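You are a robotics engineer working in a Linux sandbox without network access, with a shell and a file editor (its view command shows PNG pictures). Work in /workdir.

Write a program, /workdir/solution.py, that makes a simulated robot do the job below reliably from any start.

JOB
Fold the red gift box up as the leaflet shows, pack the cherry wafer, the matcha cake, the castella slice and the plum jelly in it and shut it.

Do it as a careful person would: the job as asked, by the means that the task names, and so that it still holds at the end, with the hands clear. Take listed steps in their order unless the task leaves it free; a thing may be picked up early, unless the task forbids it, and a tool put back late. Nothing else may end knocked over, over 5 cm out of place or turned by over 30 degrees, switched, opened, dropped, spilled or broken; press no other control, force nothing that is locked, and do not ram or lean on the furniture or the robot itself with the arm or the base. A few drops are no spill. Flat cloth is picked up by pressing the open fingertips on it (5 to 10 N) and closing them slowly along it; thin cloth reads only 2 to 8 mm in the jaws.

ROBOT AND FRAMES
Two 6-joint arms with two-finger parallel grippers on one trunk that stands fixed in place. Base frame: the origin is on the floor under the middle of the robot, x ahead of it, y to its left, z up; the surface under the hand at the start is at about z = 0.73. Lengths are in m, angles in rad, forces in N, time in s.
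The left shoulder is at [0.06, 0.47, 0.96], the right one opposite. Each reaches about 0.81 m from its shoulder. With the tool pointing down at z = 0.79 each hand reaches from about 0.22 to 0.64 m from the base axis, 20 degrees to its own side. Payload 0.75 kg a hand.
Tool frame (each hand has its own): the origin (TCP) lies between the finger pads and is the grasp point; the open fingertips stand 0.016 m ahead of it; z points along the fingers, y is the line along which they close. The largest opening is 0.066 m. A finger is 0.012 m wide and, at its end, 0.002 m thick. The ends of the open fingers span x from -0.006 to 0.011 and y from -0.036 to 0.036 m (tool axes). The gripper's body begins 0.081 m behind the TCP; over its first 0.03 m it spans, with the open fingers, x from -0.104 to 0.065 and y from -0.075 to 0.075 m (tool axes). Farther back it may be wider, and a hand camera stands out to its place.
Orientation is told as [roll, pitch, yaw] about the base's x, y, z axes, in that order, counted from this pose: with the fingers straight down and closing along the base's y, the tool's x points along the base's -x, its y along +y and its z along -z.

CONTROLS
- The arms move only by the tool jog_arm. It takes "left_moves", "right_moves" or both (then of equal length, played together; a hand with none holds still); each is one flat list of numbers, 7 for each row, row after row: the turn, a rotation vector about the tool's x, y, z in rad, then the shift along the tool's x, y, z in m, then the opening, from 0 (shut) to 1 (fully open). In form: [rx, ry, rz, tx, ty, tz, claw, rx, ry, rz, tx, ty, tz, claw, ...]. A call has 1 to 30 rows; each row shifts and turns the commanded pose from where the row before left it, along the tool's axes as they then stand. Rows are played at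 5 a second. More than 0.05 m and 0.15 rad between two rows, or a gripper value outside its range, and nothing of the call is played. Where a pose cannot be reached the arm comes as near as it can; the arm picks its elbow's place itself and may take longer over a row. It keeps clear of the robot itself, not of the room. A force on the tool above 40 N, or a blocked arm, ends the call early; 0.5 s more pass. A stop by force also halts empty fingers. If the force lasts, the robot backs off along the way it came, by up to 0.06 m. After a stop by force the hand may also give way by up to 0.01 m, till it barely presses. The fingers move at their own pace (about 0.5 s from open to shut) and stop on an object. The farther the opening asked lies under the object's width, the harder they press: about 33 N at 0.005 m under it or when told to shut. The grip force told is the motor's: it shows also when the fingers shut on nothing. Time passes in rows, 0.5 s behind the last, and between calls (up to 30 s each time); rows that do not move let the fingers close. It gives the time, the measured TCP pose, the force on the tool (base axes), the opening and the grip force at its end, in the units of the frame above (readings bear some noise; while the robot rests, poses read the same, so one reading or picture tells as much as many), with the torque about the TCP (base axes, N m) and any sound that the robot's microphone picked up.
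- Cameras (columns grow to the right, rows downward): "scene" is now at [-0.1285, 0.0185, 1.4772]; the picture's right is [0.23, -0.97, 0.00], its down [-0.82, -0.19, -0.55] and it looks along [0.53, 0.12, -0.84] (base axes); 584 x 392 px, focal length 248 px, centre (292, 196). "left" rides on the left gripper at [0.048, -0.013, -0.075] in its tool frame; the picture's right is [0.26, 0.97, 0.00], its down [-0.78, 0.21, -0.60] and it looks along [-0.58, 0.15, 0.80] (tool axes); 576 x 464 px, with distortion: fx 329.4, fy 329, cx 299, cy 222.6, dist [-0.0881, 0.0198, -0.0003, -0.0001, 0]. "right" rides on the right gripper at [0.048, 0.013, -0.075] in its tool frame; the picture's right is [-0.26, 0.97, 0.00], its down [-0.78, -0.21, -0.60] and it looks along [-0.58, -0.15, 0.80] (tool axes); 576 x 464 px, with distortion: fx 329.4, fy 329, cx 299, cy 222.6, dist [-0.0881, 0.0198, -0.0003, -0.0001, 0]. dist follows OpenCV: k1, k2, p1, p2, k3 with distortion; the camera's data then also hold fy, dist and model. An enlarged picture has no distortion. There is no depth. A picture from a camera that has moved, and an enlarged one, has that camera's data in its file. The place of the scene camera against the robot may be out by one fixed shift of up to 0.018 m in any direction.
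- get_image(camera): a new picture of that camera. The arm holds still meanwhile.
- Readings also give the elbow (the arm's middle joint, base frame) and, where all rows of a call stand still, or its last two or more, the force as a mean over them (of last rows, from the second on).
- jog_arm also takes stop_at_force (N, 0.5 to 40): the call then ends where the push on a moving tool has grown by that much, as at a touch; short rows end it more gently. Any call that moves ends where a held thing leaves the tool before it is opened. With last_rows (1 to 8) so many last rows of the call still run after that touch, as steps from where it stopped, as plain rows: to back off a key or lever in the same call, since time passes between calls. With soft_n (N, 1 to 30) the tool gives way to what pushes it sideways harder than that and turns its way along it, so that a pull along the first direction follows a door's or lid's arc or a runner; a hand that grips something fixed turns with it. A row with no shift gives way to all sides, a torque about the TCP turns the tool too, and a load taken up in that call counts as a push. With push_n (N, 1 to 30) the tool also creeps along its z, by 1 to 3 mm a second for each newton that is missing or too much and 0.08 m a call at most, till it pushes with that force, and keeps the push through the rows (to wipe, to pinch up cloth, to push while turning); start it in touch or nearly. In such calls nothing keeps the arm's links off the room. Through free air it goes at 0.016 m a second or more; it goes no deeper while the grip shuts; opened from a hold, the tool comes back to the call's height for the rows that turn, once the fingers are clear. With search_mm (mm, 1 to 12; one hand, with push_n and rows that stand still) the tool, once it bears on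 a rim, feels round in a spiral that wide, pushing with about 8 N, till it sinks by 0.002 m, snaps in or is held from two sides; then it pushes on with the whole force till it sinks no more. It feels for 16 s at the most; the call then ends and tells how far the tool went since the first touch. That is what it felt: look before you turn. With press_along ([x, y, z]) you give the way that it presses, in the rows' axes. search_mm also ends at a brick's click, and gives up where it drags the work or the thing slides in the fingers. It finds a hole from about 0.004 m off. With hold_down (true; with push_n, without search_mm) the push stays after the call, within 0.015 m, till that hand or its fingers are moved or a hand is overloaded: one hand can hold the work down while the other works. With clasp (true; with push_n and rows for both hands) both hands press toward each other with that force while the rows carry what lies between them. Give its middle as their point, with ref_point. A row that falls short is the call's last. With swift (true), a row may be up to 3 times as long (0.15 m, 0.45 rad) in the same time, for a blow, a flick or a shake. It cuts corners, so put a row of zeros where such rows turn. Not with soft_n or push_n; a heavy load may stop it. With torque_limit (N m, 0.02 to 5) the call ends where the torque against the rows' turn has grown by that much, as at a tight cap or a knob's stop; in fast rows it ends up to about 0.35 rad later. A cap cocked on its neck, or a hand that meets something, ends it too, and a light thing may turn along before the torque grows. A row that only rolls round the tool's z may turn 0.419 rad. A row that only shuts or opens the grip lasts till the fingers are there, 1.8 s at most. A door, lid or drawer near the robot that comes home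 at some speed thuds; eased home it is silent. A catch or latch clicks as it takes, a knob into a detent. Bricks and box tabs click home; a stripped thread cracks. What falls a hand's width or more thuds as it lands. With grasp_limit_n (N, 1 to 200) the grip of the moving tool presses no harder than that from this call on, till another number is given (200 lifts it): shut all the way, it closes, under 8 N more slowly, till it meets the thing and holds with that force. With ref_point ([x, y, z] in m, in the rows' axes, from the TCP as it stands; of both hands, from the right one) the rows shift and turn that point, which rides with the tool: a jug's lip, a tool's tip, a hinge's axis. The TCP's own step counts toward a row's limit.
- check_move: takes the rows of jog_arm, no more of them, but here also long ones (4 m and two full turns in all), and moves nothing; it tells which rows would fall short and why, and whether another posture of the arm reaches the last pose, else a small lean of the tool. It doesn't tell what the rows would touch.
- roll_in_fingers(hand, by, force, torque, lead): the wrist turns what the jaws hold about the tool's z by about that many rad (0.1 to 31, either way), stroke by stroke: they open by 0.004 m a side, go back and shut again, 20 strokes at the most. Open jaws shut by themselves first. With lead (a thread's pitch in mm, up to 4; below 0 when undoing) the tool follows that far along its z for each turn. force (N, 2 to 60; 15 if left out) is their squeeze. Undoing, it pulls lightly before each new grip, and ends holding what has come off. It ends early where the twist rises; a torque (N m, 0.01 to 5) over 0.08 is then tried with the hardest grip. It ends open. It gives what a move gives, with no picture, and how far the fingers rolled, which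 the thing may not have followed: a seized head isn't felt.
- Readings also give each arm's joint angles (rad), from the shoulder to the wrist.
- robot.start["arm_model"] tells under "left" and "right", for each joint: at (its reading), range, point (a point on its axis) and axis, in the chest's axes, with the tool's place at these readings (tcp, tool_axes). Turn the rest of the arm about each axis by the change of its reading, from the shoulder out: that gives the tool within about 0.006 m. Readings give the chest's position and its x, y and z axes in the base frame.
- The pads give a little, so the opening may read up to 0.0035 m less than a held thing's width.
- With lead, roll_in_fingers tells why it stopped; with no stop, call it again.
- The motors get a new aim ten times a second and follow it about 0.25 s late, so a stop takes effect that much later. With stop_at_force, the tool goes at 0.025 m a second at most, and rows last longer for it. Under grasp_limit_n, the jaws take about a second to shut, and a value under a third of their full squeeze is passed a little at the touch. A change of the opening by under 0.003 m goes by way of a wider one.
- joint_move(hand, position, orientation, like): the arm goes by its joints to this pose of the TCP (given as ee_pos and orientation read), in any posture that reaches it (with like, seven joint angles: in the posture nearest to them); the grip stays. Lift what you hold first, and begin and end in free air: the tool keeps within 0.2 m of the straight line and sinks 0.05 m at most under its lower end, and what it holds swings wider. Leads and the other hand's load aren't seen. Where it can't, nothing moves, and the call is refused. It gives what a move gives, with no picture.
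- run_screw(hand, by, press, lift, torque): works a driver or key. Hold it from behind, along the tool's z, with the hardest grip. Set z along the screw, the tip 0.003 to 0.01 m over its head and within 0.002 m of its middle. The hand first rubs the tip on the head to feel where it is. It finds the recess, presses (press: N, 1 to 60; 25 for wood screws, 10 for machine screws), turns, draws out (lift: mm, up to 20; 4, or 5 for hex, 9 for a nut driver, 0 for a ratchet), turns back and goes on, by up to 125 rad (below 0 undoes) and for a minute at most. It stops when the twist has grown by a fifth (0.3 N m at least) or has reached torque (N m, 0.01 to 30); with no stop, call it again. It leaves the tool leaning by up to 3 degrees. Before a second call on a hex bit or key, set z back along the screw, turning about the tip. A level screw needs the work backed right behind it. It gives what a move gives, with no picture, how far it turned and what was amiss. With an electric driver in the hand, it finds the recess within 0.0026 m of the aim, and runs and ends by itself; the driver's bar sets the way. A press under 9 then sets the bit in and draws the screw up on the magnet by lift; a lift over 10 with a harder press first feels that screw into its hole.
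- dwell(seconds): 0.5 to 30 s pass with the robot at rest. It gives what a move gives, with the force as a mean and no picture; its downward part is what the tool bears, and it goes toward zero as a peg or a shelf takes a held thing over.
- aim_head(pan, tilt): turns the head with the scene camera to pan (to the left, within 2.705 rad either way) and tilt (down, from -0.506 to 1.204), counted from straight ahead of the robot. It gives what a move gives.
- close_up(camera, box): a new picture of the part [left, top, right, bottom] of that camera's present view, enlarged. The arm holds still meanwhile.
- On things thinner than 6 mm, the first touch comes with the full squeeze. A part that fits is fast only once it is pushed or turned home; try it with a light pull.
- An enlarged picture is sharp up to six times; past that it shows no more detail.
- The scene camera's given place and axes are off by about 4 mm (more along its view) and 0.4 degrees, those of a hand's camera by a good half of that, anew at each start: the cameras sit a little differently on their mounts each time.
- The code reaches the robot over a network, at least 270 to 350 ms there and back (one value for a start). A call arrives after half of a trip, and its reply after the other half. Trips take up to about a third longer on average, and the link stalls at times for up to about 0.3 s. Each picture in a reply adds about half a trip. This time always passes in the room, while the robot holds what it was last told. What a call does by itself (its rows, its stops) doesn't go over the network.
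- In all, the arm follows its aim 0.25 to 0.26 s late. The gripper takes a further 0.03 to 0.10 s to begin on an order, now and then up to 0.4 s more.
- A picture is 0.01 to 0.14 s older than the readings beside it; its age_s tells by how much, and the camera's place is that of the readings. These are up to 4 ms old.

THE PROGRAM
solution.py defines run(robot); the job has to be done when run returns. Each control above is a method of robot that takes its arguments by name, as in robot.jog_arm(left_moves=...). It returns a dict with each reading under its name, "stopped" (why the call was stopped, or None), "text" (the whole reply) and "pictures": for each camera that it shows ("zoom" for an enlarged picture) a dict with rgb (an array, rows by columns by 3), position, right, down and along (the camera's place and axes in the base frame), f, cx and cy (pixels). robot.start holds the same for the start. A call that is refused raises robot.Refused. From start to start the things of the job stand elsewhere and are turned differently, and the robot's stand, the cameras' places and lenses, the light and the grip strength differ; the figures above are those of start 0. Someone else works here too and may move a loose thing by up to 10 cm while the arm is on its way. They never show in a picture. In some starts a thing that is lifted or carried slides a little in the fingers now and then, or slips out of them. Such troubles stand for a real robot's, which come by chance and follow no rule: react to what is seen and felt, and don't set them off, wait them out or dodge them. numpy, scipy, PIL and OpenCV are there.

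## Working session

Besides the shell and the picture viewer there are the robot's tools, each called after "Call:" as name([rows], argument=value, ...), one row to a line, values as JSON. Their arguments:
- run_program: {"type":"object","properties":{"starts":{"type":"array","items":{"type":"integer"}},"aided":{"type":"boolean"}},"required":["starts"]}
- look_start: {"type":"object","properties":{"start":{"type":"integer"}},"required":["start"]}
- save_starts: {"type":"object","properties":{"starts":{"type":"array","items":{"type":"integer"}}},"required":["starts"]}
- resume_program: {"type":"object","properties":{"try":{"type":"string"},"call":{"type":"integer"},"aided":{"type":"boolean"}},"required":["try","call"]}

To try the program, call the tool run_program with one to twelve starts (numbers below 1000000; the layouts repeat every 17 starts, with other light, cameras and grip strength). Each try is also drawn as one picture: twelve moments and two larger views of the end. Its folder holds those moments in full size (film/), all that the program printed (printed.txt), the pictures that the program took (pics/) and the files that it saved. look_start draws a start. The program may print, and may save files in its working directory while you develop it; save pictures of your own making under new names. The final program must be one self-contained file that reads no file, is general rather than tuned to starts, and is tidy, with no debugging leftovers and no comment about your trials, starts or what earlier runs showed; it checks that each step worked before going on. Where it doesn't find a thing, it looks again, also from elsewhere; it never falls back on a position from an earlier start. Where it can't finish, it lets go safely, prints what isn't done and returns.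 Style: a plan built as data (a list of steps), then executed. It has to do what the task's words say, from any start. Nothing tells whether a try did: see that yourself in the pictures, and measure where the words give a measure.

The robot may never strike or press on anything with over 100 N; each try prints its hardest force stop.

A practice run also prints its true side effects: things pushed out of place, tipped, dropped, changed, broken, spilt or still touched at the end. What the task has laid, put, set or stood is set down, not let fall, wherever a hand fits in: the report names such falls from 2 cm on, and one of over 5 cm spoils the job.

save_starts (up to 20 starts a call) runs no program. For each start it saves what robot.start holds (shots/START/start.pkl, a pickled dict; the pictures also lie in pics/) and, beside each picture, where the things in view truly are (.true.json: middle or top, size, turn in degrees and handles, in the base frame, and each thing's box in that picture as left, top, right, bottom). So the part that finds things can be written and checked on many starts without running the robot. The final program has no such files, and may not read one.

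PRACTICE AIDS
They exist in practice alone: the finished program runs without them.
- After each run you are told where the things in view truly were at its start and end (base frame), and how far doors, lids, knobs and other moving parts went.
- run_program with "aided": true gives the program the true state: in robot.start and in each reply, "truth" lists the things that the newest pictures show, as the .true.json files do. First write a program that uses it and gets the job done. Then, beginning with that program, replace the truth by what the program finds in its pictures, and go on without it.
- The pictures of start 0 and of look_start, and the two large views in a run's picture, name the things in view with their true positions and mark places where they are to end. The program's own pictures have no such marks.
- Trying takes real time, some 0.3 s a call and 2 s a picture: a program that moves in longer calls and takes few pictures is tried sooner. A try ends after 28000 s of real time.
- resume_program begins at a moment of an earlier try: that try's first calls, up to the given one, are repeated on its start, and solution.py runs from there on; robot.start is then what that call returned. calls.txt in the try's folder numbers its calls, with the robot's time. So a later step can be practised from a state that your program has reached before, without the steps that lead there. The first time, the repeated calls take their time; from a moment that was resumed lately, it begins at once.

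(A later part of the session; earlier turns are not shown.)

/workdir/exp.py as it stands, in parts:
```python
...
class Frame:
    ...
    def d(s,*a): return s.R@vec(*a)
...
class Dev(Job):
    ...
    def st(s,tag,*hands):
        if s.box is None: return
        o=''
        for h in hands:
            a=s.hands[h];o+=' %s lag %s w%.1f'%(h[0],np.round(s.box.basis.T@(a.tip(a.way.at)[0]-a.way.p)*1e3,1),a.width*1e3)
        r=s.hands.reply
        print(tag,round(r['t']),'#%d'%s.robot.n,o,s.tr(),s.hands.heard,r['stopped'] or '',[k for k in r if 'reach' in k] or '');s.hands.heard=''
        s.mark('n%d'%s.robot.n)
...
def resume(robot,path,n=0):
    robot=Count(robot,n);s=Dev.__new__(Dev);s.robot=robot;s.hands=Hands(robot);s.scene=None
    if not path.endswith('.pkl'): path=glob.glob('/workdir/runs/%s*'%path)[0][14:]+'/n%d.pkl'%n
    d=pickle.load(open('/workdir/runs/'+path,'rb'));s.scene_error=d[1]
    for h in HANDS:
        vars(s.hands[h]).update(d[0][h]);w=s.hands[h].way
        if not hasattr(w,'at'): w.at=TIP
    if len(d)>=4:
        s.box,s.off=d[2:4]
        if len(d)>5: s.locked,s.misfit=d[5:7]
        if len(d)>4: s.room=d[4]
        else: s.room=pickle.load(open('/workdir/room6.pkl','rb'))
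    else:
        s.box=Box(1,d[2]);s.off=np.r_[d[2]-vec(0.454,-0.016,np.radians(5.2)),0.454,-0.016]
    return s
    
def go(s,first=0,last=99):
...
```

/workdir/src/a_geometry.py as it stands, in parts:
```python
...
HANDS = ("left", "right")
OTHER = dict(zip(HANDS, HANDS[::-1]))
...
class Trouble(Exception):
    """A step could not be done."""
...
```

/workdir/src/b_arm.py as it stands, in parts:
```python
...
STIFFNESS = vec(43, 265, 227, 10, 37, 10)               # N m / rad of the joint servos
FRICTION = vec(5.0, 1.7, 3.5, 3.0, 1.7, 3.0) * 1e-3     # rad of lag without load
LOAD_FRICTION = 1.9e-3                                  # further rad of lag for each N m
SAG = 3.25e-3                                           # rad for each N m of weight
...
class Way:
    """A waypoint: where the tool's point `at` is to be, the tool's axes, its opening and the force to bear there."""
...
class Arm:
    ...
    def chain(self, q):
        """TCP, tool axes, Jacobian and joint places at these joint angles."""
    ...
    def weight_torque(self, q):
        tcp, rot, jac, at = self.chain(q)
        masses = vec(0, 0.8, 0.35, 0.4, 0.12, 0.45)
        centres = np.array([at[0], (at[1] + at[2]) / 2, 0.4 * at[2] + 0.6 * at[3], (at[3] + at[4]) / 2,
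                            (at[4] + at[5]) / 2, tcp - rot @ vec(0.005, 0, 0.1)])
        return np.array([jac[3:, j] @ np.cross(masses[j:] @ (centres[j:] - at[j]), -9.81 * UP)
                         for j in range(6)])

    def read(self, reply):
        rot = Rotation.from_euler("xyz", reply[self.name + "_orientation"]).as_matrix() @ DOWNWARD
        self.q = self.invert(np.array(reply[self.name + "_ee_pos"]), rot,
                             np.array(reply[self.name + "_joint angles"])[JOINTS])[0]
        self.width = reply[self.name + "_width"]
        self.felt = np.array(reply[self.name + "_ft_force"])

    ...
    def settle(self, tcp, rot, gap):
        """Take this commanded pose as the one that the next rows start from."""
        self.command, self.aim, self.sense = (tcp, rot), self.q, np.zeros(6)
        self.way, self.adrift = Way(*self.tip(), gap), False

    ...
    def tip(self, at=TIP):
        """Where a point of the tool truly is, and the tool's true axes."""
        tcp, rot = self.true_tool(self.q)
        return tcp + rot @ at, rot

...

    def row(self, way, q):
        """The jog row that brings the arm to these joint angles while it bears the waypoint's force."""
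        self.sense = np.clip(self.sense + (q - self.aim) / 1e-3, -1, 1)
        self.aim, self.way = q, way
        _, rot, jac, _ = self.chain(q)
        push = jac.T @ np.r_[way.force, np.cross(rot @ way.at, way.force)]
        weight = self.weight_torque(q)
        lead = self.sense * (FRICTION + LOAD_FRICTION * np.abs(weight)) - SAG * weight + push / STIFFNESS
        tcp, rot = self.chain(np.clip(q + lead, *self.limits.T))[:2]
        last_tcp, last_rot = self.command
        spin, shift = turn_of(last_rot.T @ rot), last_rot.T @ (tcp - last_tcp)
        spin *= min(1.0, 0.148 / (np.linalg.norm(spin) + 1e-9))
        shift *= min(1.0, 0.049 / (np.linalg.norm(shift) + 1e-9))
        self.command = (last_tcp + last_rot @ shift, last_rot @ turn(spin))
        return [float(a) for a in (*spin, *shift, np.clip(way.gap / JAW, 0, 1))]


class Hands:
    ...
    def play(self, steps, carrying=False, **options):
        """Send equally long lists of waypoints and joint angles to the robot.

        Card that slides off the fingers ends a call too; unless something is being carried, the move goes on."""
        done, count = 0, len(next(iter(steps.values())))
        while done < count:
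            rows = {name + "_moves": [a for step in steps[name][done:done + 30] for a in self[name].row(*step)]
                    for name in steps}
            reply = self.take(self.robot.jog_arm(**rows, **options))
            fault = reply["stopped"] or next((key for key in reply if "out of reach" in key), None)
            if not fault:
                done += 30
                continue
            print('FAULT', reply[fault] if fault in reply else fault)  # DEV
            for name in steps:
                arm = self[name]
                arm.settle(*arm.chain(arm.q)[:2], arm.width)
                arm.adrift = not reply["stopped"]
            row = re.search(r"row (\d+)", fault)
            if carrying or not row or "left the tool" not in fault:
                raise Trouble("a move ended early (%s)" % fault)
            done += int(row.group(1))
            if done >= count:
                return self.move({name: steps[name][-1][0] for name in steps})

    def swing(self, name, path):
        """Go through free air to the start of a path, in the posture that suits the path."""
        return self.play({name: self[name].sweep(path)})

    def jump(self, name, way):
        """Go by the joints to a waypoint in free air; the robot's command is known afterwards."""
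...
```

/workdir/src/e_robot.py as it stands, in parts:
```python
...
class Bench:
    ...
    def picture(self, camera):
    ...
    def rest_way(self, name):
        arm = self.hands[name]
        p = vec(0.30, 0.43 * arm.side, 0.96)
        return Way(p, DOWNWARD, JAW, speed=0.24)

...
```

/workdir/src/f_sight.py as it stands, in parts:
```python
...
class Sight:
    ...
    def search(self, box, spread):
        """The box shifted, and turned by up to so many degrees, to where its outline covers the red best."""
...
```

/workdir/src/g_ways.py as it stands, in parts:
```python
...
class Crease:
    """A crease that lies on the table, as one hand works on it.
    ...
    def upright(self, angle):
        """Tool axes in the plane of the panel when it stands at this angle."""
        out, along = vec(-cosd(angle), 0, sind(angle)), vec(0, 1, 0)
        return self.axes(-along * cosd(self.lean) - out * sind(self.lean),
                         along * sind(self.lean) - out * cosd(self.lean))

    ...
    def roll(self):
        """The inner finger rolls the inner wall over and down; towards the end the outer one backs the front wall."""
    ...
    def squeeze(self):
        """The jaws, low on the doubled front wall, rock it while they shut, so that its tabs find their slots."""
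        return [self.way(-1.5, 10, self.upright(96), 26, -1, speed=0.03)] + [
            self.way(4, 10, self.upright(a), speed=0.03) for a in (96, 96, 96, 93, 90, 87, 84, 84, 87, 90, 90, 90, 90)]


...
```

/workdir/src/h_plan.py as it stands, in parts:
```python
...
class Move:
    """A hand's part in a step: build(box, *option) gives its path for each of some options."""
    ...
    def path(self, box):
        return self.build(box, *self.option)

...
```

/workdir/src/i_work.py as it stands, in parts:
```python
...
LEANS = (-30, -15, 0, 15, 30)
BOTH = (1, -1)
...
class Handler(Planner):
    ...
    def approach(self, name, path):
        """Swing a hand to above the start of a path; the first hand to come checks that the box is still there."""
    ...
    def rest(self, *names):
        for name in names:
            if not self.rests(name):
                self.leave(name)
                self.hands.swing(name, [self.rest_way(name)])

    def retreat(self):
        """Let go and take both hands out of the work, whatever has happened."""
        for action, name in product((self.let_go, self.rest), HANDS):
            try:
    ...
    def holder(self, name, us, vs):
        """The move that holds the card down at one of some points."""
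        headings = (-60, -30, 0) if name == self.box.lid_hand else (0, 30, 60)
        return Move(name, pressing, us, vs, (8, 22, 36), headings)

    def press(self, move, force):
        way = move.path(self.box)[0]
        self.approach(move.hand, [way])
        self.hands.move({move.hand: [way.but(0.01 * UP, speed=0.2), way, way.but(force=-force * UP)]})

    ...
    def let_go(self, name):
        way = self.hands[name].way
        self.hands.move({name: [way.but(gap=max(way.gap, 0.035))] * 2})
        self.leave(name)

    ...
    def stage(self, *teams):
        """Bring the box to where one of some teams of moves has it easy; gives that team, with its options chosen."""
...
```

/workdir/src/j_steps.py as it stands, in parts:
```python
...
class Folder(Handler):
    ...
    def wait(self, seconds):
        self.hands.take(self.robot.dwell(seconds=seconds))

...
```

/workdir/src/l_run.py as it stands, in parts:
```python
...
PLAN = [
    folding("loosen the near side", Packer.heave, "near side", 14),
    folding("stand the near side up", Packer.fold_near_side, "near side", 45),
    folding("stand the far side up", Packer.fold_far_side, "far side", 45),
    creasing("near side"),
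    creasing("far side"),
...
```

```bash
cd /workdir; cat > build.py <<'E'
import re,sys
ORDER='a_geometry b_arm c_vision d_calibrate e_robot f_box f_sight g_ways h_plan i_work j_steps k_pack l_run'.split()
DOC='''"""Folds the red gift box as its leaflet shows, packs the four sweets and shuts the lid.

The flat blank serves to calibrate both arms and all cameras. Then the steps of PLAN are carried out in turn; after each
one the box's drawing is fitted to a picture, and a step that has not worked is done again."""
'''
parts=[]
for n in ORDER:
    L=[l for l in open('/workdir/src/%s.py'%n).read().splitlines() if not l.rstrip().endswith('# DEV')]
    parts.append('\n'.join(L).strip('\n'))
out=DOC+'\n'+'\n\n\n'.join(parts)+'\n'
open(sys.argv[1] if len(sys.argv)>1 else '/workdir/solution.py','w').write(out)
print(len(out.splitlines()),'lines; long:',[k+1 for k,l in enumerate(out.splitlines()) if len(l)>120])
E
python3 build.py /tmp/full.py; python3 -c "import sys;sys.path.insert(0,'/tmp');import full"
cat > solution.py <<'E'
import sys;sys.path.insert(0,'/workdir')
from exp import *
def run(robot):
    s=resume(robot,'071_start0',366)
    front=s.box.front_hand
    def T(tag):
        a=s.hands[front];q=s.robot.seen
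        print(tag,np.round(s.box.basis.T@(a.tip(a.way.at)[0]-a.way.p)*1e3,1),'w%.1f f%.1f'%(a.width*1e3,s.hands.reply[front+'_gripper_force']),[q.get('red gift box '+k) for k in('front wall','wall top','inner wall','left side','right side')],s.hands.heard);s.hands.heard=''
    def build(box,*o): return Crease(box,'front wall',front,*o).roll()
    move,hold=s.stage((Move(front,build,(0,),BOTH,LEANS),s.holder(s.box.lid_hand,(0,),(50,70))))
    s.press(hold,12);path=move.path(s.box);s.approach(front,path)
    s.hands.move({front:path[:4]})
    for k,w in enumerate(path[4:]):
        s.hands.move({front:w});T(k+4)
    c=Crease(s.box,'front wall',front,*move.option);s.st('before',front)
    W=lambda up,gap=0,a=90:c.way(4,up,c.upright(a),gap,speed=0.03)
    s.hands.move({front:[W(14)]*5});T('hard')
    s.hands.move({front:[W(14)]*5},grasp_limit_n=10);T('10N')
    s.hands.move({front:[W(14)]*5},grasp_limit_n=5);T('5N')
    s.hands.move({front:[W(10),W(7)]});T('down')
    s.hands.move({front:[W(7)]*5},grasp_limit_n=3);T('3N')
    s.hands.move({front:[W(10,14)]*3},grasp_limit_n=200);T('open')
    s.hands.move({front:[W(10,30)]*3});T('open')
    s.st('end',front)
E
```

```text
2047 lines; long: [1187, 1270, 1271, 1292, 1809, 1914, 1952]
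```

Call:
resume_program(try="071_start0", call=366, aided=true)

```text
start 0: the program crashed; ended at 956 s after 1 calls; force stops 0; side effects: none; picture: runs/072_start0/film.png
truly, at the start (base frame, m): red gift box middle [0.409, -0.128, 0.731], turned 7.0 degrees; cherry wafer middle [0.332, 0.405, 0.743], turned -75.0 degrees; red gift box inside top [0.409, -0.127, 0.733], turned 7.0 degrees; matcha cake middle [0.465, -0.408, 0.743], turned 78.0 degrees; castella slice middle [0.43, 0.426, 0.743], turned -80.0 degrees; plum jelly middle [0.366, -0.395, 0.743], turned 87.0 degrees; red gift box left side middle [0.294, -0.142, 0.731], turned to 0.0 degrees (shut 90.0, open 0.0); red gift box left back ear middle [0.282, -0.037, 0.731], turned to 0.0 degrees (shut 90.0, open 0.0); red gift box left front ear middle [0.306, -0.248, 0.731], turned to -0.0 degrees (shut 90.0, open 0.0); red gift box back wall middle [0.397, -0.023, 0.731], turned to -0.0 degrees (shut 90.0, open 0.0); red gift box front wall middle [0.421, -0.233, 0.731], turned to -0.0 degrees (shut 90.0, open 0.0); red gift box wall top middle [0.424, -0.261, 0.731], turned to -0.0 degrees (shut 90.0, open 0.0); red gift box left lid wing middle [0.28, 0.068, 0.731], turned to 0.0 degrees (shut 90.0, open 0.0); red gift box inner wall middle [0.427, -0.287, 0.731], turned to -0.0 degrees (shut 90.0, open 0.0); red gift box right side middle [0.524, -0.115, 0.731], turned to 0.0 degrees (shut 90.0, open 0.0); red gift box lid middle [0.385, 0.077, 0.731], turned to 0.0 degrees (shut 90.0, open 0.0)
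truly, at the end (base frame, m): red gift box middle [0.343, -0.004, 0.731], turned -1.0 degrees; cherry wafer middle [0.332, 0.405, 0.743], turned -75.0 degrees; red gift box inside top [0.343, -0.003, 0.733], turned -1.0 degrees; matcha cake middle [0.465, -0.408, 0.743], turned 78.0 degrees; castella slice middle [0.43, 0.426, 0.743], turned -80.0 degrees; plum jelly middle [0.366, -0.395, 0.743], turned 87.0 degrees; red gift box left back ear middle [0.276, 0.077, 0.76], turned to 86.0 degrees (shut 90.0, open 0.0); red gift box right back ear middle [0.41, 0.075, 0.756], turned to 85.2 degrees (shut 90.0, open 0.0); red gift box back wall middle [0.345, 0.101, 0.732], turned to 0.4 degrees (shut 90.0, open 0.0); red gift box left side middle [0.247, -0.002, 0.755], turned to 80.2 degrees (shut 90.0, open 0.0); red gift box right side middle [0.435, -0.006, 0.756], turned to 89.2 degrees (shut 90.0, open 0.0); red gift box lid middle [0.347, 0.202, 0.732], turned to -0.5 degrees (shut 90.0, open 0.0); red gift box left front ear middle [0.275, -0.083, 0.76], turned to 86.0 degrees (shut 90.0, open 0.0); red gift box right front ear middle [0.404, -0.085, 0.756], turned to 87.1 degrees (shut 90.0, open 0.0); red gift box front wall middle [0.341, -0.102, 0.749], turned to 46.6 degrees (shut 90.0, open 0.0); red gift box wall top middle [0.341, -0.121, 0.769], turned to 2.6 degrees (shut 90.0, open 0.0)
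truly, parts that move: red gift box left side turns from 90 (shut) to 0 (open) degrees: 0 at the start, -0.1 to 157.7 on the way, 80.2 at the end; red gift box left back ear turns from 90 (shut) to 0 (open) degrees: 0 at the start, -68.3 to 147.6 on the way, 86 at the end; red gift box left front ear turns from 90 (shut) to 0 (open) degrees: -0 at the start, -68.3 to 146.7 on the way, 86 at the end; red gift box back wall turns from 90 (shut) to 0 (open) degrees: -0 at the start, -0.4 to 15.1 on the way, 0.4 at the end; red gift box front wall turns from 90 (shut) to 0 (open) degrees: -0 at the start, -2.3 to 84.4 on the way, 46.6 at the end; red gift box wall top turns from 90 (shut) to 0 (open) degrees: -0 at the start, -0.1 to 12.3 on the way, 2.6 at the end; red gift box left lid wing turns from 90 (shut) to 0 (open) degrees: 0 at the start, 0 to 1.4 on the way, 1 at the end; red gift box inner wall turns from 90 (shut) to 0 (open) degrees: -0 at the start, -0 to 20.2 on the way, 8.1 at the end
  staged 0.0 [(0, 1, -15), (0, 70, 36, 0)]
Traceback (most recent call last):
  File "solution.py", line 11, in run
    s.press(hold,12);path=move.path(s.box);s.approach(front,path)
    ~~~~~~~^^^^^^^^^
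  File "/workdir/src/i_work.py", line 87, in press
    self.approach(move.hand, [way])
    ~~~~~~~~~~~~~^^^^^^^^^^^^^^^^^^
  File "/workdir/src/i_work.py", line 48, in approach
    if check and Sight(self.close_up(self.box.rim())).misfit(self.box) > self.misfit + 0.03:
                       ~~~~~~~~~~~~~^^^^^^^^^^^^^^^^
  File "/workdir/src/e_robot.py", line 33, in close_up
    pixels = self.scene.project(points)
             ^^^^^^^^^^^^^^^^^^
AttributeError: 'NoneType' object has no attribute 'project'
```

```bash
cd /workdir; python3 - <<'E'
s=open('exp.py').read()
s=s.replace("        s.box=Box(1,d[2]);s.off=np.r_[d[2]-vec(0.454,-0.016,np.radians(5.2)),0.454,-0.016]\n    return s","        s.box=Box(1,d[2]);s.off=np.r_[d[2]-vec(0.454,-0.016,np.radians(5.2)),0.454,-0.016]\n    s.picture('scene')\n    return s")
open('exp.py','w').write(s)
E
```

```text
(no output)
```

Call:
resume_program(try="071_start0", call=366, aided=true)

```text
start 0: the program ran to its end; ended at 1002 s after 28 calls; force stops 0; side effects: gb box inner is still touched; gb box back is still touched; picture: runs/073_start0/film.png
truly, at the start (base frame, m): red gift box middle [0.409, -0.128, 0.731], turned 7.0 degrees; cherry wafer middle [0.332, 0.405, 0.743], turned -75.0 degrees; red gift box inside top [0.409, -0.127, 0.733], turned 7.0 degrees; matcha cake middle [0.465, -0.408, 0.743], turned 78.0 degrees; castella slice middle [0.43, 0.426, 0.743], turned -80.0 degrees; plum jelly middle [0.366, -0.395, 0.743], turned 87.0 degrees; red gift box left side middle [0.294, -0.142, 0.731], turned to 0.0 degrees (shut 90.0, open 0.0); red gift box left back ear middle [0.282, -0.037, 0.731], turned to 0.0 degrees (shut 90.0, open 0.0); red gift box left front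 ear middle [0.306, -0.248, 0.731], turned to -0.0 degrees (shut 90.0, open 0.0); red gift box back wall middle [0.397, -0.023, 0.731], turned to -0.0 degrees (shut 90.0, open 0.0); red gift box front wall middle [0.421, -0.233, 0.731], turned to -0.0 degrees (shut 90.0, open 0.0); red gift box wall top middle [0.424, -0.261, 0.731], turned to -0.0 degrees (shut 90.0, open 0.0); red gift box left lid wing middle [0.28, 0.068, 0.731], turned to 0.0 degrees (shut 90.0, open 0.0); red gift box inner wall middle [0.427, -0.287, 0.731], turned to -0.0 degrees (shut 90.0, open 0.0); red gift box right side middle [0.524, -0.115, 0.731], turned to 0.0 degrees (shut 90.0, open 0.0); red gift box lid middle [0.385, 0.077, 0.731], turned to 0.0 degrees (shut 90.0, open 0.0)
truly, at the end (base frame, m): red gift box middle [0.343, -0.002, 0.731], turned -1.0 degrees; cherry wafer middle [0.332, 0.405, 0.743], turned -75.0 degrees; red gift box inside top [0.343, 0.0, 0.733], turned -1.0 degrees; matcha cake middle [0.465, -0.408, 0.743], turned 78.0 degrees; castella slice middle [0.43, 0.426, 0.743], turned -80.0 degrees; plum jelly middle [0.366, -0.395, 0.743], turned 87.0 degrees; red gift box inner wall middle [0.342, -0.064, 0.761], turned to 55.4 degrees (shut 90.0, open 0.0); red gift box wall top middle [0.342, -0.081, 0.78], turned to 88.7 degrees (shut 90.0, open 0.0); red gift box front wall middle [0.342, -0.084, 0.756], turned to 87.7 degrees (shut 90.0, open 0.0); red gift box back wall middle [0.345, 0.104, 0.732], turned to 0.5 degrees (shut 90.0, open 0.0); red gift box right front ear middle [0.404, -0.081, 0.756], turned to 89.5 degrees (shut 90.0, open 0.0); red gift box left back ear middle [0.28, 0.08, 0.755], turned to 85.7 degrees (shut 90.0, open 0.0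); red gift box left front ear middle [0.28, -0.079, 0.755], turned to 89.5 degrees (shut 90.0, open 0.0); red gift box right side middle [0.435, -0.003, 0.756], turned to 90.0 degrees (shut 90.0, open 0.0); red gift box left side middle [0.252, 0.0, 0.756], turned to 90.2 degrees (shut 90.0, open 0.0); red gift box lid middle [0.348, 0.205, 0.732], turned to -0.7 degrees (shut 90.0, open 0.0)
truly, parts that move: red gift box left side turns from 90 (shut) to 0 (open) degrees: 0 at the start, 0 to 90.2 on the way, 90.2 at the end; red gift box left back ear turns from 90 (shut) to 0 (open) degrees: 0 at the start, 0 to 89.5 on the way, 85.7 at the end; red gift box left front ear turns from 90 (shut) to 0 (open) degrees: -0 at the start, -0 to 97.8 on the way, 89.5 at the end; red gift box back wall turns from 90 (shut) to 0 (open) degrees: -0 at the start, -0 to 1.1 on the way, 0.5 at the end; red gift box front wall turns from 90 (shut) to 0 (open) degrees: -0 at the start, -0 to 91.1 on the way, 87.7 at the end; red gift box wall top turns from 90 (shut) to 0 (open) degrees: -0 at the start, -0 to 97.4 on the way, 88.7 at the end; red gift box left lid wing turns from 90 (shut) to 0 (open) degrees: 0 at the start, 0 to 1 on the way, 1 at the end; red gift box inner wall turns from 90 (shut) to 0 (open) degrees: -0 at the start, -0 to 67.3 on the way, 55.4 at the end
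  staged 0.0 [(0, 1, -15), (0, 70, 36, 0)]
4 [ 2.5 -2.4 -2.2] w0.0 f25.0 [90.4, 5.7, 11.6, 78.8, 89.2] 
5 [ 2.9 -2.4  1.2] w19.6 f0.1 [90.8, 16.5, 24.1, 78.9, 89.0] 
6 [ 3.1 -0.6  4.3] w46.3 f0.3 [91.1, 32.0, 26.4, 79.4, 88.8] 
7 [3.1 0.9 4.5] w52.3 f0.1 [91.1, 49.5, 26.8, 81.8, 88.8] 
8 [2.9 1.9 5.4] w52.3 f0.1 [90.9, 65.3, 27.0, 85.2, 88.9] 
9 [2.9 3.6 6.1] w46.0 f0.2 [90.5, 75.6, 30.6, 87.6, 88.9] 
10 [ 3.6 -1.8  7.8] w32.8 f3.0 [90.6, 88.3, 32.6, 89.0, 89.0] 
FAULT stopped in row 1 (right hand): the held thing left the tool; the commanded pose is now the measured one
FAULT stopped in row 2 (right hand): the held thing left the tool; the commanded pose is now the measured one
11 [4.3 1.2 4.7] w22.8 f6.1 [90.2, 96.8, 42.7, 90.0, 90.0] 
12 [ 3.2  3.1 10.4] w33.7 f1.2 [90.4, 84.9, 34.2, 90.0, 90.0] 
13 [ 4.3  4.2 14.9] w33.7 f1.3 [90.5, 87.3, 34.1, 90.0, 90.0] 
14 [ 2.   9.2 13.6] w19.0 f5.6 [90.3, 97.4, 47.7, 90.1, 90.0] 
15 [ 3.1  6.1 14.3] w23.3 f4.4 [90.4, 96.7, 39.9, 90.1, 90.0] 
16 [ 3.8  8.  14.9] w23.6 f5.9 [89.2, 97.1, 49.1, 90.2, 90.0] 
before 989 #387  r lag [ 3.8  8.  14.9] w23.6 box [0.343, 0.007, 0.731] -1 tilt 0; wall top 97.1; inner wall 49.1; front wall 89.2; Rfront ear 89.6; Lback ear 89.5; Rback ear 84.9; Lfront ear 89.6; Lside 90.2   
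hard [ 2.3  9.5 14.1] w16.7 f30.5 [88.7, 96.1, 63.1, 90.2, 90.0] 
10N [ 2.8  8.6 13.7] w17.0 f11.5 [88.7, 95.9, 63.3, 90.2, 90.0] 
5N [ 2.5  7.5 13.8] w17.0 f7.2 [88.7, 95.9, 63.3, 90.2, 90.0] 
down [ 3.4  7.9 19.6] w17.8 f7.0 [88.7, 96.0, 63.2, 90.2, 90.0] 
3N [ 3.9  8.3 16.8] w18.6 f4.4 [88.7, 96.0, 63.2, 90.2, 90.0] 
open [ 4.1  8.2 14. ] w17.7 f20.8 [88.7, 93.2, 67.2, 90.2, 90.0] 
open [ 4.5  7.5 14.6] w29.7 f1.1 [87.7, 88.8, 55.4, 90.2, 90.0] 
end 1002 #394  r lag [ 4.5  7.5 14.6] w29.7 box [0.343, -0.001, 0.731] -1 tilt 0; inner wall 55.4; wall top 88.8; front wall 87.7; Rfront ear 89.5; Lback ear 85.7; Rback ear 84.8; Lfront ear 89.5; Lside 90.2
```

```bash
cd /workdir; cat > solution.py <<'E'
import sys;sys.path.insert(0,'/workdir')
from exp import *
def run(robot):
    s=resume(robot,'071_start0',366)
    front=s.box.front_hand
    old=s.hands.take
    def take(r):
        if r['stopped']: print(r['text']);print([ (k,v) for k,v in r.items() if k not in('text','pictures','truth')])
        return old(r)
    s.hands.take=take
    def lag(h):
        a=s.hands[h];return np.round(s.box.basis.T@(a.tip(a.way.at)[0]-a.way.p)*1e3,1)
    def T(tag):
        a=s.hands[front];q=s.robot.seen
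        print(tag,lag(front),lag(OTHER[front]),'w%.1f f%.1f'%(a.width*1e3,s.hands.reply[front+'_gripper_force']),[q.get('red gift box '+k) for k in('front wall','wall top','inner wall','left side','right side')],s.hands.heard,np.round(a.chain(a.q)[0],4),np.round(a.command[0],4));s.hands.heard=''
    def build(box,*o): return Crease(box,'front wall',front,*o).roll()
    move,hold=s.stage((Move(front,build,(0,),BOTH,LEANS),s.holder(s.box.lid_hand,(0,),(50,70))))
    s.press(hold,12);path=move.path(s.box);s.approach(front,path)
    s.hands.move({front:path[:4]})
    for k,w in enumerate(path[4:13]):
        s.hands.move({front:w});T(k+4)
    s.let_go(front);T('out')
    s.hands.move({OTHER[front]:s.hands[OTHER[front]].way.but(0.03*UP,force=np.zeros(3))});T('Lup')
E
```

```text
(no output)
```

Call:
resume_program(try="071_start0", call=366, aided=true)

```text
start 0: the program ran to its end; ended at 986 s after 19 calls; force stops 0; side effects: none; picture: runs/074_start0/film.png
truly, at the start (base frame, m): red gift box middle [0.409, -0.128, 0.731], turned 7.0 degrees; cherry wafer middle [0.332, 0.405, 0.743], turned -75.0 degrees; red gift box inside top [0.409, -0.127, 0.733], turned 7.0 degrees; matcha cake middle [0.465, -0.408, 0.743], turned 78.0 degrees; castella slice middle [0.43, 0.426, 0.743], turned -80.0 degrees; plum jelly middle [0.366, -0.395, 0.743], turned 87.0 degrees; red gift box left side middle [0.294, -0.142, 0.731], turned to 0.0 degrees (shut 90.0, open 0.0); red gift box left back ear middle [0.282, -0.037, 0.731], turned to 0.0 degrees (shut 90.0, open 0.0); red gift box left front ear middle [0.306, -0.248, 0.731], turned to -0.0 degrees (shut 90.0, open 0.0); red gift box back wall middle [0.397, -0.023, 0.731], turned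 to -0.0 degrees (shut 90.0, open 0.0); red gift box front wall middle [0.421, -0.233, 0.731], turned to -0.0 degrees (shut 90.0, open 0.0); red gift box wall top middle [0.424, -0.261, 0.731], turned to -0.0 degrees (shut 90.0, open 0.0); red gift box left lid wing middle [0.28, 0.068, 0.731], turned to 0.0 degrees (shut 90.0, open 0.0); red gift box inner wall middle [0.427, -0.287, 0.731], turned to -0.0 degrees (shut 90.0, open 0.0); red gift box right side middle [0.524, -0.115, 0.731], turned to 0.0 degrees (shut 90.0, open 0.0); red gift box lid middle [0.385, 0.077, 0.731], turned to 0.0 degrees (shut 90.0, open 0.0)
truly, at the end (base frame, m): red gift box middle [0.344, 0.001, 0.731], turned 0.0 degrees; cherry wafer middle [0.332, 0.405, 0.743], turned -75.0 degrees; red gift box inside top [0.344, 0.002, 0.733], turned 0.0 degrees; matcha cake middle [0.465, -0.408, 0.743], turned 78.0 degrees; castella slice middle [0.43, 0.426, 0.743], turned -80.0 degrees; plum jelly middle [0.366, -0.395, 0.743], turned 87.0 degrees; red gift box inner wall middle [0.343, -0.096, 0.795], turned to 25.5 degrees (shut 90.0, open 0.0); red gift box right back ear middle [0.409, 0.081, 0.756], turned to 85.1 degrees (shut 90.0, open 0.0); red gift box back wall middle [0.345, 0.106, 0.732], turned to 0.4 degrees (shut 90.0, open 0.0); red gift box left back ear middle [0.279, 0.081, 0.757], turned to 86.0 degrees (shut 90.0, open 0.0); red gift box wall top middle [0.343, -0.11, 0.773], turned to 47.9 degrees (shut 90.0, open 0.0); red gift box front wall middle [0.343, -0.096, 0.751], turned to 52.0 degrees (shut 90.0, open 0.0); red gift box right front ear middle [0.406, -0.08, 0.756], turned to 87.2 degrees (shut 90.0, open 0.0); red gift box right side middle [0.436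, 0.0, 0.756], turned to 89.5 degrees (shut 90.0, open 0.0); red gift box left front ear middle [0.28, -0.079, 0.757], turned to 86.1 degrees (shut 90.0, open 0.0); red gift box left side middle [0.251, 0.001, 0.756], turned to 86.9 degrees (shut 90.0, open 0.0)
truly, parts that move: red gift box left side turns from 90 (shut) to 0 (open) degrees: 0 at the start, 0 to 89.3 on the way, 86.9 at the end; red gift box left back ear turns from 90 (shut) to 0 (open) degrees: 0 at the start, 0 to 86 on the way, 86 at the end; red gift box left front ear turns from 90 (shut) to 0 (open) degrees: -0 at the start, -0 to 97.5 on the way, 86.1 at the end; red gift box back wall turns from 90 (shut) to 0 (open) degrees: -0 at the start, -0 to 1.1 on the way, 0.4 at the end; red gift box front wall turns from 90 (shut) to 0 (open) degrees: -0 at the start, -0 to 91.1 on the way, 52 at the end; red gift box wall top turns from 90 (shut) to 0 (open) degrees: -0 at the start, -0 to 91.5 on the way, 47.9 at the end; red gift box left lid wing turns from 90 (shut) to 0 (open) degrees: 0 at the start, 0 to 1 on the way, 1 at the end; red gift box inner wall turns from 90 (shut) to 0 (open) degrees: -0 at the start, -0 to 45.6 on the way, 25.5 at the end
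  0.7768] [ 0.3528 -0.0666  0.7789]
t: 983.2
left_ee_pos: [0.3337, 0.0616, 0.7513]
left_orientation: [-0.049, -0.595, 0.033]
left_ft_force: [-2.1, 2.8, 3.4]
left_wrist_torque: [-0.07, 0.02, -0.01]
left_width: 0.0297
left_gripper_force: 0.0
left_joint angles: [1.189, 0.716, 0.0, 1.733, -0.974, 0.661, 1.988]
left_elbow: [0.1514, 0.2468, 1.149]
right_ee_pos: [0.3561, -0.0733, 0.7847]
right_orientation: [-0.051, 0.255, 0.002]
right_ft_force: [-4.6, -6.3, 6.8]
right_wrist_torque: [-0.02, 0.14, -0.02]
right_width: 0.0356
right_gripper_force: 4.0
right_joint angles: [0.866, 0.857, 0.0, 1.175, 0.164, 1.319, 0.798]
right_elbow: [0.2327, -0.2637, 1.1124]
right joints allow a turn about the tool's z of: [2.269, -3.84]
chest position: [-0.0002, -0.0002, 0.96]
chest axes: [[1.0, 0.0, 0.0002], [0.0, 1.0, 0.0001], [-0.0002, -0.0001, 1.0]]
head pan, tilt: [0.0, 0.93]
stopped in row 4 (right hand): the held thing left the tool; the commanded pose is now the measured one
[('stopped', 'stopped in row 4 (right hand): the held thing left the tool; the commanded pose is now the measured one'), ('t', 983.2), ('left_ee_pos', [0.3337, 0.0616, 0.7513]), ('left_orientation', [-0.049, -0.595, 0.033]), ('left_ft_force', [-2.1, 2.8, 3.4]), ('left_wrist_torque', [-0.07, 0.02, -0.01]), ('left_width', 0.0297), ('left_gripper_force', 0.0), ('left_joint angles', [1.189, 0.716, 0.0, 1.733, -0.974, 0.661, 1.988]), ('left_elbow', [0.1514, 0.2468, 1.149]), ('right_ee_pos', [0.3561, -0.0733, 0.7847]), ('right_orientation', [-0.051, 0.255, 0.002]), ('right_ft_force', [-4.6, -6.3, 6.8]), ('right_wrist_torque', [-0.02, 0.14, -0.02]), ('right_width', 0.0356), ('right_gripper_force', 4.0), ('right_joint angles', [0.866, 0.857, 0.0, 1.175, 0.164, 1.319, 0.798]), ('right_elbow', [0.2327, -0.2637, 1.1124]), ("right joints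 allow a turn about the tool's z of", [2.269, -3.84]), ('chest position', [-0.0002, -0.0002, 0.96]), ('chest axes', [[1.0, 0.0, 0.0002], [0.0, 1.0, 0.0001], [-0.0002, -0.0001, 1.0]]), ('head pan, tilt', [0.0, 0.93]), ('stopped in row 4 (right hand)', 'the held thing left the tool; the commanded pose is now the measured one')]
FAULT stopped in row 4 (right hand): the held thing left the tool; the commanded pose is now the measured one
out [2.3 3.2 2.9] [1.8 0.3 3.4] w34.6 f0.0 [52.0, 47.9, 25.5, 86.9, 89.5]  [ 0.3572 -0.0702  0.8472] [ 0.3607 -0.0664  0.8675]
Lup [2.2 3.2 3.7] [12.2 -5.9 23.8] w34.6 f0.1 [52.0, 47.9, 25.5, 86.9, 89.5]  [ 0.3571 -0.0702  0.848 ] [ 0.3607 -0.0664  0.8675]
```

```bash
cd /workdir; grep -E '^[0-9]+ \[|FAULT|^out|^Lup' runs/074_start0/printed.txt | cut -c1-200; cat runs/074_start0/calls.txt | tail -12 | cut -c1-150
```

```text
4 [ 2.3 -2.1 -2.2] [ 1.7 -0.8  2.4] w0.2 f24.4 [90.4, 5.7, 11.6, 79.3, 89.2]  [ 0.3445 -0.0881  0.824 ] [ 0.3452 -0.0812  0.8323]
5 [ 3.  -2.5  0.8] [ 1.7 -0.8  2.4] w20.0 f0.0 [90.8, 16.5, 24.0, 79.3, 89.0]  [ 0.3462 -0.0811  0.8153] [ 0.3464 -0.0733  0.821 ]
6 [ 3.2 -0.2  4.1] [ 1.6 -0.7  2.4] w46.6 f0.1 [91.1, 32.4, 26.1, 79.7, 88.9]  [ 0.3479 -0.0809  0.8046] [ 0.3475 -0.0751  0.8077]
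7 [3.3 1.  5. ] [ 1.7 -0.8  2.4] w51.4 f0.3 [91.1, 49.3, 26.4, 81.7, 88.9]  [ 0.3497 -0.0779  0.7963] [ 0.3493 -0.073   0.7989]
8 [3.3 2.5 5.2] [ 1.7 -0.8  2.4] w51.4 f0.8 [90.9, 66.2, 26.5, 85.4, 88.9]  [ 0.3512 -0.0756  0.7885] [ 0.3509 -0.072   0.7911]
9 [3.4 3.6 5.9] [ 1.6 -0.8  2.4] w46.3 f0.2 [90.5, 74.4, 32.0, 87.5, 88.9]  [ 0.353  -0.073   0.7841] [ 0.3524 -0.0703  0.7862]
10 [ 3.7 -2.   7. ] [ 1.7 -0.7  2.4] w33.1 f2.2 [90.6, 87.6, 34.3, 88.9, 89.0]  [ 0.354  -0.0755  0.7801] [ 0.353  -0.0673  0.7808]
11 [ 4.5 -2.1  6.5] [ 1.7 -0.3  2.4] w23.5 f7.7 [90.5, 91.5, 45.6, 89.3, 89.4]  [ 0.3547 -0.0796  0.7796] [ 0.3572 -0.074   0.7917]
12 [ 5.3 -1.6  5.7] [ 1.7 -0.2  2.4] w33.6 f2.3 [90.5, 87.5, 40.4, 89.3, 89.5]  [ 0.3556 -0.0746  0.7768] [ 0.3528 -0.0666  0.7789]
FAULT stopped in row 4 (right hand): the held thing left the tool; the commanded pose is now the measured one
out [2.3 3.2 2.9] [1.8 0.3 3.4] w34.6 f0.0 [52.0, 47.9, 25.5, 86.9, 89.5]  [ 0.3572 -0.0702  0.8472] [ 0.3607 -0.0664  0.8675]
Lup [2.2 3.2 3.7] [12.2 -5.9 23.8] w34.6 f0.1 [52.0, 47.9, 25.5, 86.9, 89.5]  [ 0.3571 -0.0702  0.848 ] [ 0.3607 -0.0664  0.8675]
374 970.0 s jog_arm
375 971.5 s jog_arm
376 972.7 s jog_arm
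377 974.0 s jog_arm
378 975.8 s jog_arm
379 977.3 s jog_arm
380 978.9 s jog_arm
381 980.0 s jog_arm
382 981.7 s jog_arm
383 983.2 s jog_arm
384 984.4 s jog_arm
385 986.3 s jog_arm
```

```bash
cd /workdir; python3 - <<'E'
s=open('src/b_arm.py').read()
old=s[s.index("    def row(self, way, q):"):s.index("        last_tcp, last_rot = self.command")]
new='''    def lead(self, q, sense):
        """By how much the joints' aims must lead them against gravity, and against friction in the sense they go."""
        weight = self.weight_torque(q)
        return sense * (FRICTION + LOAD_FRICTION * np.abs(weight)) - SAG * weight

    def stopped(self, q):
        """A stop has made the pose that the arm then had its command: that at q, or if unknown one that it sank from."""
        if q is None:
            q = self.q + self.lead(self.q, np.sign(self.weight_torque(self.q))) * 0.6
        self.command, self.doubtful = self.chain(q)[:2], True

    def row(self, way, q):
        """The jog row that brings the arm to these joint angles while it bears the waypoint's force."""
        self.sense = np.clip(self.sense + (q - self.aim) / 1e-3, -1, 1)
        self.aim, self.way = q, way
        _, rot, jac, _ = self.chain(q)
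        push = jac.T @ np.r_[way.force, np.cross(rot @ way.at, way.force)]
        tcp, rot = self.chain(np.clip(q + self.lead(q, self.sense) + push / STIFFNESS, *self.limits.T))[:2]
'''
s=s.replace(old,new)
s=s.replace("self.way, self.adrift = Way(*self.tip(), gap), False","self.way, self.adrift, self.doubtful = Way(*self.tip(), gap), False, False")
old=s[s.index("        done, count = 0, len(next(iter(steps.values())))"):s.index("    def swing(self")]
new='''        done, count = 0, len(next(iter(steps.values())))
        while done < count:
            idle = {name: arm.q for name, arm in self.arms.items() if name not in steps}
            rows = {name + "_moves": [a for step in steps[name][done:done + 30] for a in self[name].row(*step)]
                    for name in steps}
            reply = self.take(self.robot.jog_arm(**rows, **options))
            fault = reply["stopped"] or next((key for key in reply if "out of reach" in key), None)
            if not fault:
                done += 30
                continue
            print('FAULT', reply[fault] if fault in reply else fault)  # DEV
            for name in HANDS if reply["stopped"] else steps:
                self[name].stopped(idle.get(name))
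            row = re.search(r"row (\\d+)", fault)
            if carrying or not row or "left the tool" not in fault:
                for name in steps:
                    arm = self[name]
                    arm.way, arm.aim, arm.adrift = Way(*arm.tip(), arm.width), arm.q, not reply["stopped"]
                raise Trouble("a move ended early (%s)" % fault)
            done = min(done + int(row.group(1)), count) - 1
            steps = {name: steps[name][done:] + steps[name][-1:] if name in steps
                     else [(arm.way, arm.aim)] * (count - done + 1) for name, arm in self.arms.items()}
            done, count = 0, count - done + 1

'''
s=s.replace(old,new)
open('src/b_arm.py','w').write(s)
s=open('src/i_work.py').read()
s=s.replace('''                self.hands.swing(name, [self.rest_way(name)])

    def retreat''','''                self.hands.swing(name, [self.rest_way(name)])
            if self.hands[name].doubtful:
                self.hands.jump(name, self.rest_way(name))

    def retreat''')
open('src/i_work.py','w').write(s)
s=open('exp.py').read()
s=s.replace("        vars(s.hands[h]).update(d[0][h]);w=","        vars(s.hands[h]).update(d[0][h]);s.hands[h].doubtful=d[0][h].get('doubtful',False);w=")
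open('exp.py','w').write(s)
E
cat > solution.py <<'E'
import sys;sys.path.insert(0,'/workdir')
from exp import *
def run(robot):
    s=resume(robot,'071_start0',366)
    front=s.box.front_hand
    def lag(h):
        a=s.hands[h];return np.round(s.box.basis.T@(a.tip(a.way.at)[0]-a.way.p)*1e3,1)
    def T(tag):
        a=s.hands[front];q=s.robot.seen
        print(tag,lag(front),lag(OTHER[front]),'w%.1f f%.1f'%(a.width*1e3,s.hands.reply[front+'_gripper_force']),[q.get('red gift box '+k) for k in('front wall','wall top','inner wall','left side','right side')],s.hands.heard);s.hands.heard=''
    def build(box,*o): return Crease(box,'front wall',front,*o).roll()
    move,hold=s.stage((Move(front,build,(0,),BOTH,LEANS),s.holder(s.box.lid_hand,(0,),(50,70))))
    s.press(hold,12);path=move.path(s.box);s.approach(front,path)
    s.hands.move({front:path[:15]});T('18');s.wait(3);T('w')
    s.hands.move({front:path[15:]});T('25')
    c=Crease(s.box,'front wall',front,*move.option);s.st('before',front)
    W=lambda up,gap=0,a=90:c.way(4,up,c.upright(a),gap,speed=0.03)
    for k in range(3):
        s.hands.move({front:c.squeeze()});T('sq')
        if s.hands[front].width<0.0105: break
    s.hands.move({front:[W(10)]*5},grasp_limit_n=10);T('10N')
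    s.hands.move({front:[W(10)]*5},grasp_limit_n=5);T('5N')
    s.hands.move({front:[W(8),W(6)]});T('down')
    s.hands.move({front:[W(6)]*5},grasp_limit_n=3);T('3N')
    s.hands.move({front:[W(10,14)]*3});T('open')
    s.hands.move({front:[W(10,30)]*3},grasp_limit_n=200);T('open')
    s.st('end',front)
E
```

```text
(no output)
```

Call:
resume_program(try="071_start0", call=366, aided=true)

```text
start 0: the program ran to its end; ended at 993 s after 16 calls; force stops 0; side effects: gb box back is still touched; gb box left side is still touched; picture: runs/075_start0/film.png
truly, at the start (base frame, m): red gift box middle [0.409, -0.128, 0.731], turned 7.0 degrees; cherry wafer middle [0.332, 0.405, 0.743], turned -75.0 degrees; red gift box inside top [0.409, -0.127, 0.733], turned 7.0 degrees; matcha cake middle [0.465, -0.408, 0.743], turned 78.0 degrees; castella slice middle [0.43, 0.426, 0.743], turned -80.0 degrees; plum jelly middle [0.366, -0.395, 0.743], turned 87.0 degrees; red gift box left side middle [0.294, -0.142, 0.731], turned to 0.0 degrees (shut 90.0, open 0.0); red gift box left back ear middle [0.282, -0.037, 0.731], turned to 0.0 degrees (shut 90.0, open 0.0); red gift box left front ear middle [0.306, -0.248, 0.731], turned to -0.0 degrees (shut 90.0, open 0.0); red gift box back wall middle [0.397, -0.023, 0.731], turned to -0.0 degrees (shut 90.0, open 0.0); red gift box front wall middle [0.421, -0.233, 0.731], turned to -0.0 degrees (shut 90.0, open 0.0); red gift box wall top middle [0.424, -0.261, 0.731], turned to -0.0 degrees (shut 90.0, open 0.0); red gift box left lid wing middle [0.28, 0.068, 0.731], turned to 0.0 degrees (shut 90.0, open 0.0); red gift box inner wall middle [0.427, -0.287, 0.731], turned to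 -0.0 degrees (shut 90.0, open 0.0); red gift box right side middle [0.524, -0.115, 0.731], turned to 0.0 degrees (shut 90.0, open 0.0); red gift box lid middle [0.385, 0.077, 0.731], turned to 0.0 degrees (shut 90.0, open 0.0)
truly, at the end (base frame, m): red gift box middle [0.344, -0.002, 0.731], turned 0.0 degrees; cherry wafer middle [0.332, 0.405, 0.743], turned -75.0 degrees; red gift box inside top [0.344, -0.001, 0.733], turned 0.0 degrees; matcha cake middle [0.465, -0.408, 0.743], turned 78.0 degrees; castella slice middle [0.43, 0.426, 0.743], turned -80.0 degrees; plum jelly middle [0.366, -0.395, 0.743], turned 87.0 degrees; red gift box inner wall middle [0.344, -0.077, 0.758], turned to 104.3 degrees (shut 90.0, open 0.0); red gift box front wall middle [0.344, -0.084, 0.756], turned to 89.6 degrees (shut 90.0, open 0.0); red gift box wall top middle [0.344, -0.081, 0.78], turned to 74.6 degrees (shut 90.0, open 0.0); red gift box back wall middle [0.344, 0.104, 0.731], turned to 0.1 degrees (shut 90.0, open 0.0); red gift box right front ear middle [0.406, -0.081, 0.756], turned to 89.6 degrees (shut 90.0, open 0.0); red gift box left back ear middle [0.279, 0.078, 0.756], turned to 86.0 degrees (shut 90.0, open 0.0); red gift box left front ear middle [0.281, -0.08, 0.756], turned to 89.6 degrees (shut 90.0, open 0.0); red gift box left side middle [0.252, -0.002, 0.756], turned to 88.9 degrees (shut 90.0, open 0.0); red gift box right side middle [0.436, -0.003, 0.756], turned to 89.3 degrees (shut 90.0, open 0.0); red gift box lid middle [0.345, 0.204, 0.731], turned to -0.1 degrees (shut 90.0, open 0.0)
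truly, parts that move: red gift box left side turns from 90 (shut) to 0 (open) degrees: 0 at the start, 0 to 89.2 on the way, 88.9 at the end; red gift box left back ear turns from 90 (shut) to 0 (open) degrees: 0 at the start, 0 to 86 on the way, 86 at the end; red gift box left front ear turns from 90 (shut) to 0 (open) degrees: -0 at the start, -0 to 91 on the way, 89.6 at the end; red gift box back wall turns from 90 (shut) to 0 (open) degrees: -0 at the start, -0 to 0.4 on the way, 0.1 at the end; red gift box front wall turns from 90 (shut) to 0 (open) degrees: -0 at the start, -0 to 90.5 on the way, 89.6 at the end; red gift box wall top turns from 90 (shut) to 0 (open) degrees: -0 at the start, -0 to 88 on the way, 74.6 at the end; red gift box left lid wing turns from 90 (shut) to 0 (open) degrees: 0 at the start, 0 to 1 on the way, 1 at the end; red gift box inner wall turns from 90 (shut) to 0 (open) degrees: -0 at the start, -0 to 109.3 on the way, 104.3 at the end
  staged 0.0 [(0, 1, -15), (0, 70, 36, 0)]
18 [ 7.1 -1.4  4.6] [1.5 0.2 2.5] w16.6 f27.4 [89.1, 88.0, 74.1, 89.2, 89.3] 
w [ 6.3 -0.7  5.8] [ 1.3 -0.   2.6] w19.3 f5.1 [89.4, 86.1, 71.6, 89.0, 89.3] 
25 [ 5.9 -1.6  3.5] [1.3 0.1 2.5] w25.8 f2.5 [88.8, 86.1, 70.0, 89.1, 89.3] 
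before 979 #375  r lag [ 5.9 -1.6  3.5] w25.8 box [0.344, -0.003, 0.731] 0 tilt 0; inner wall 70; front wall 88.8; wall top 86.1; Rfront ear 89.5; Rback ear 85.2; Lfront ear 89.5; Lside 89.1   
sq [ 6.3 -1.7  4.9] [1.4 0.6 2.5] w8.4 f33.3 [90.0, 70.9, 109.3, 89.0, 89.3] 
10N [ 6.3 -1.7  4.9] [1.4 0.5 2.5] w8.8 f11.7 [89.9, 71.0, 109.1, 89.0, 89.3] 
5N [ 6.3 -1.7  4.9] [1.4 0.5 2.5] w8.9 f7.6 [89.9, 71.1, 109.0, 89.0, 89.3] 
down [ 6.3 -1.7  8.7] [1.4 0.5 2.5] w9.0 f7.1 [89.9, 73.1, 107.1, 88.9, 89.3] 
3N [ 6.4 -1.5  6. ] [1.3 0.5 2.5] w9.3 f4.4 [89.8, 75.0, 105.2, 88.9, 89.3] 
open [2.3 0.6 2.5] [1.3 0.4 2.5] w14.3 f0.6 [89.6, 74.6, 104.3, 88.9, 89.3] 
open [2.5 1.7 4.1] [1.3 0.4 2.5] w30.3 f0.0 [89.6, 74.6, 104.3, 88.9, 89.3] 
end 993 #382  r lag [2.5 1.7 4.1] w30.3 box [0.344, -0.002, 0.731] 0 tilt 0; inner wall 104.3; front wall 89.6; wall top 74.6; Rfront ear 89.6; Rback ear 85.1; Lfront ear 89.6; Lside 88.9
```

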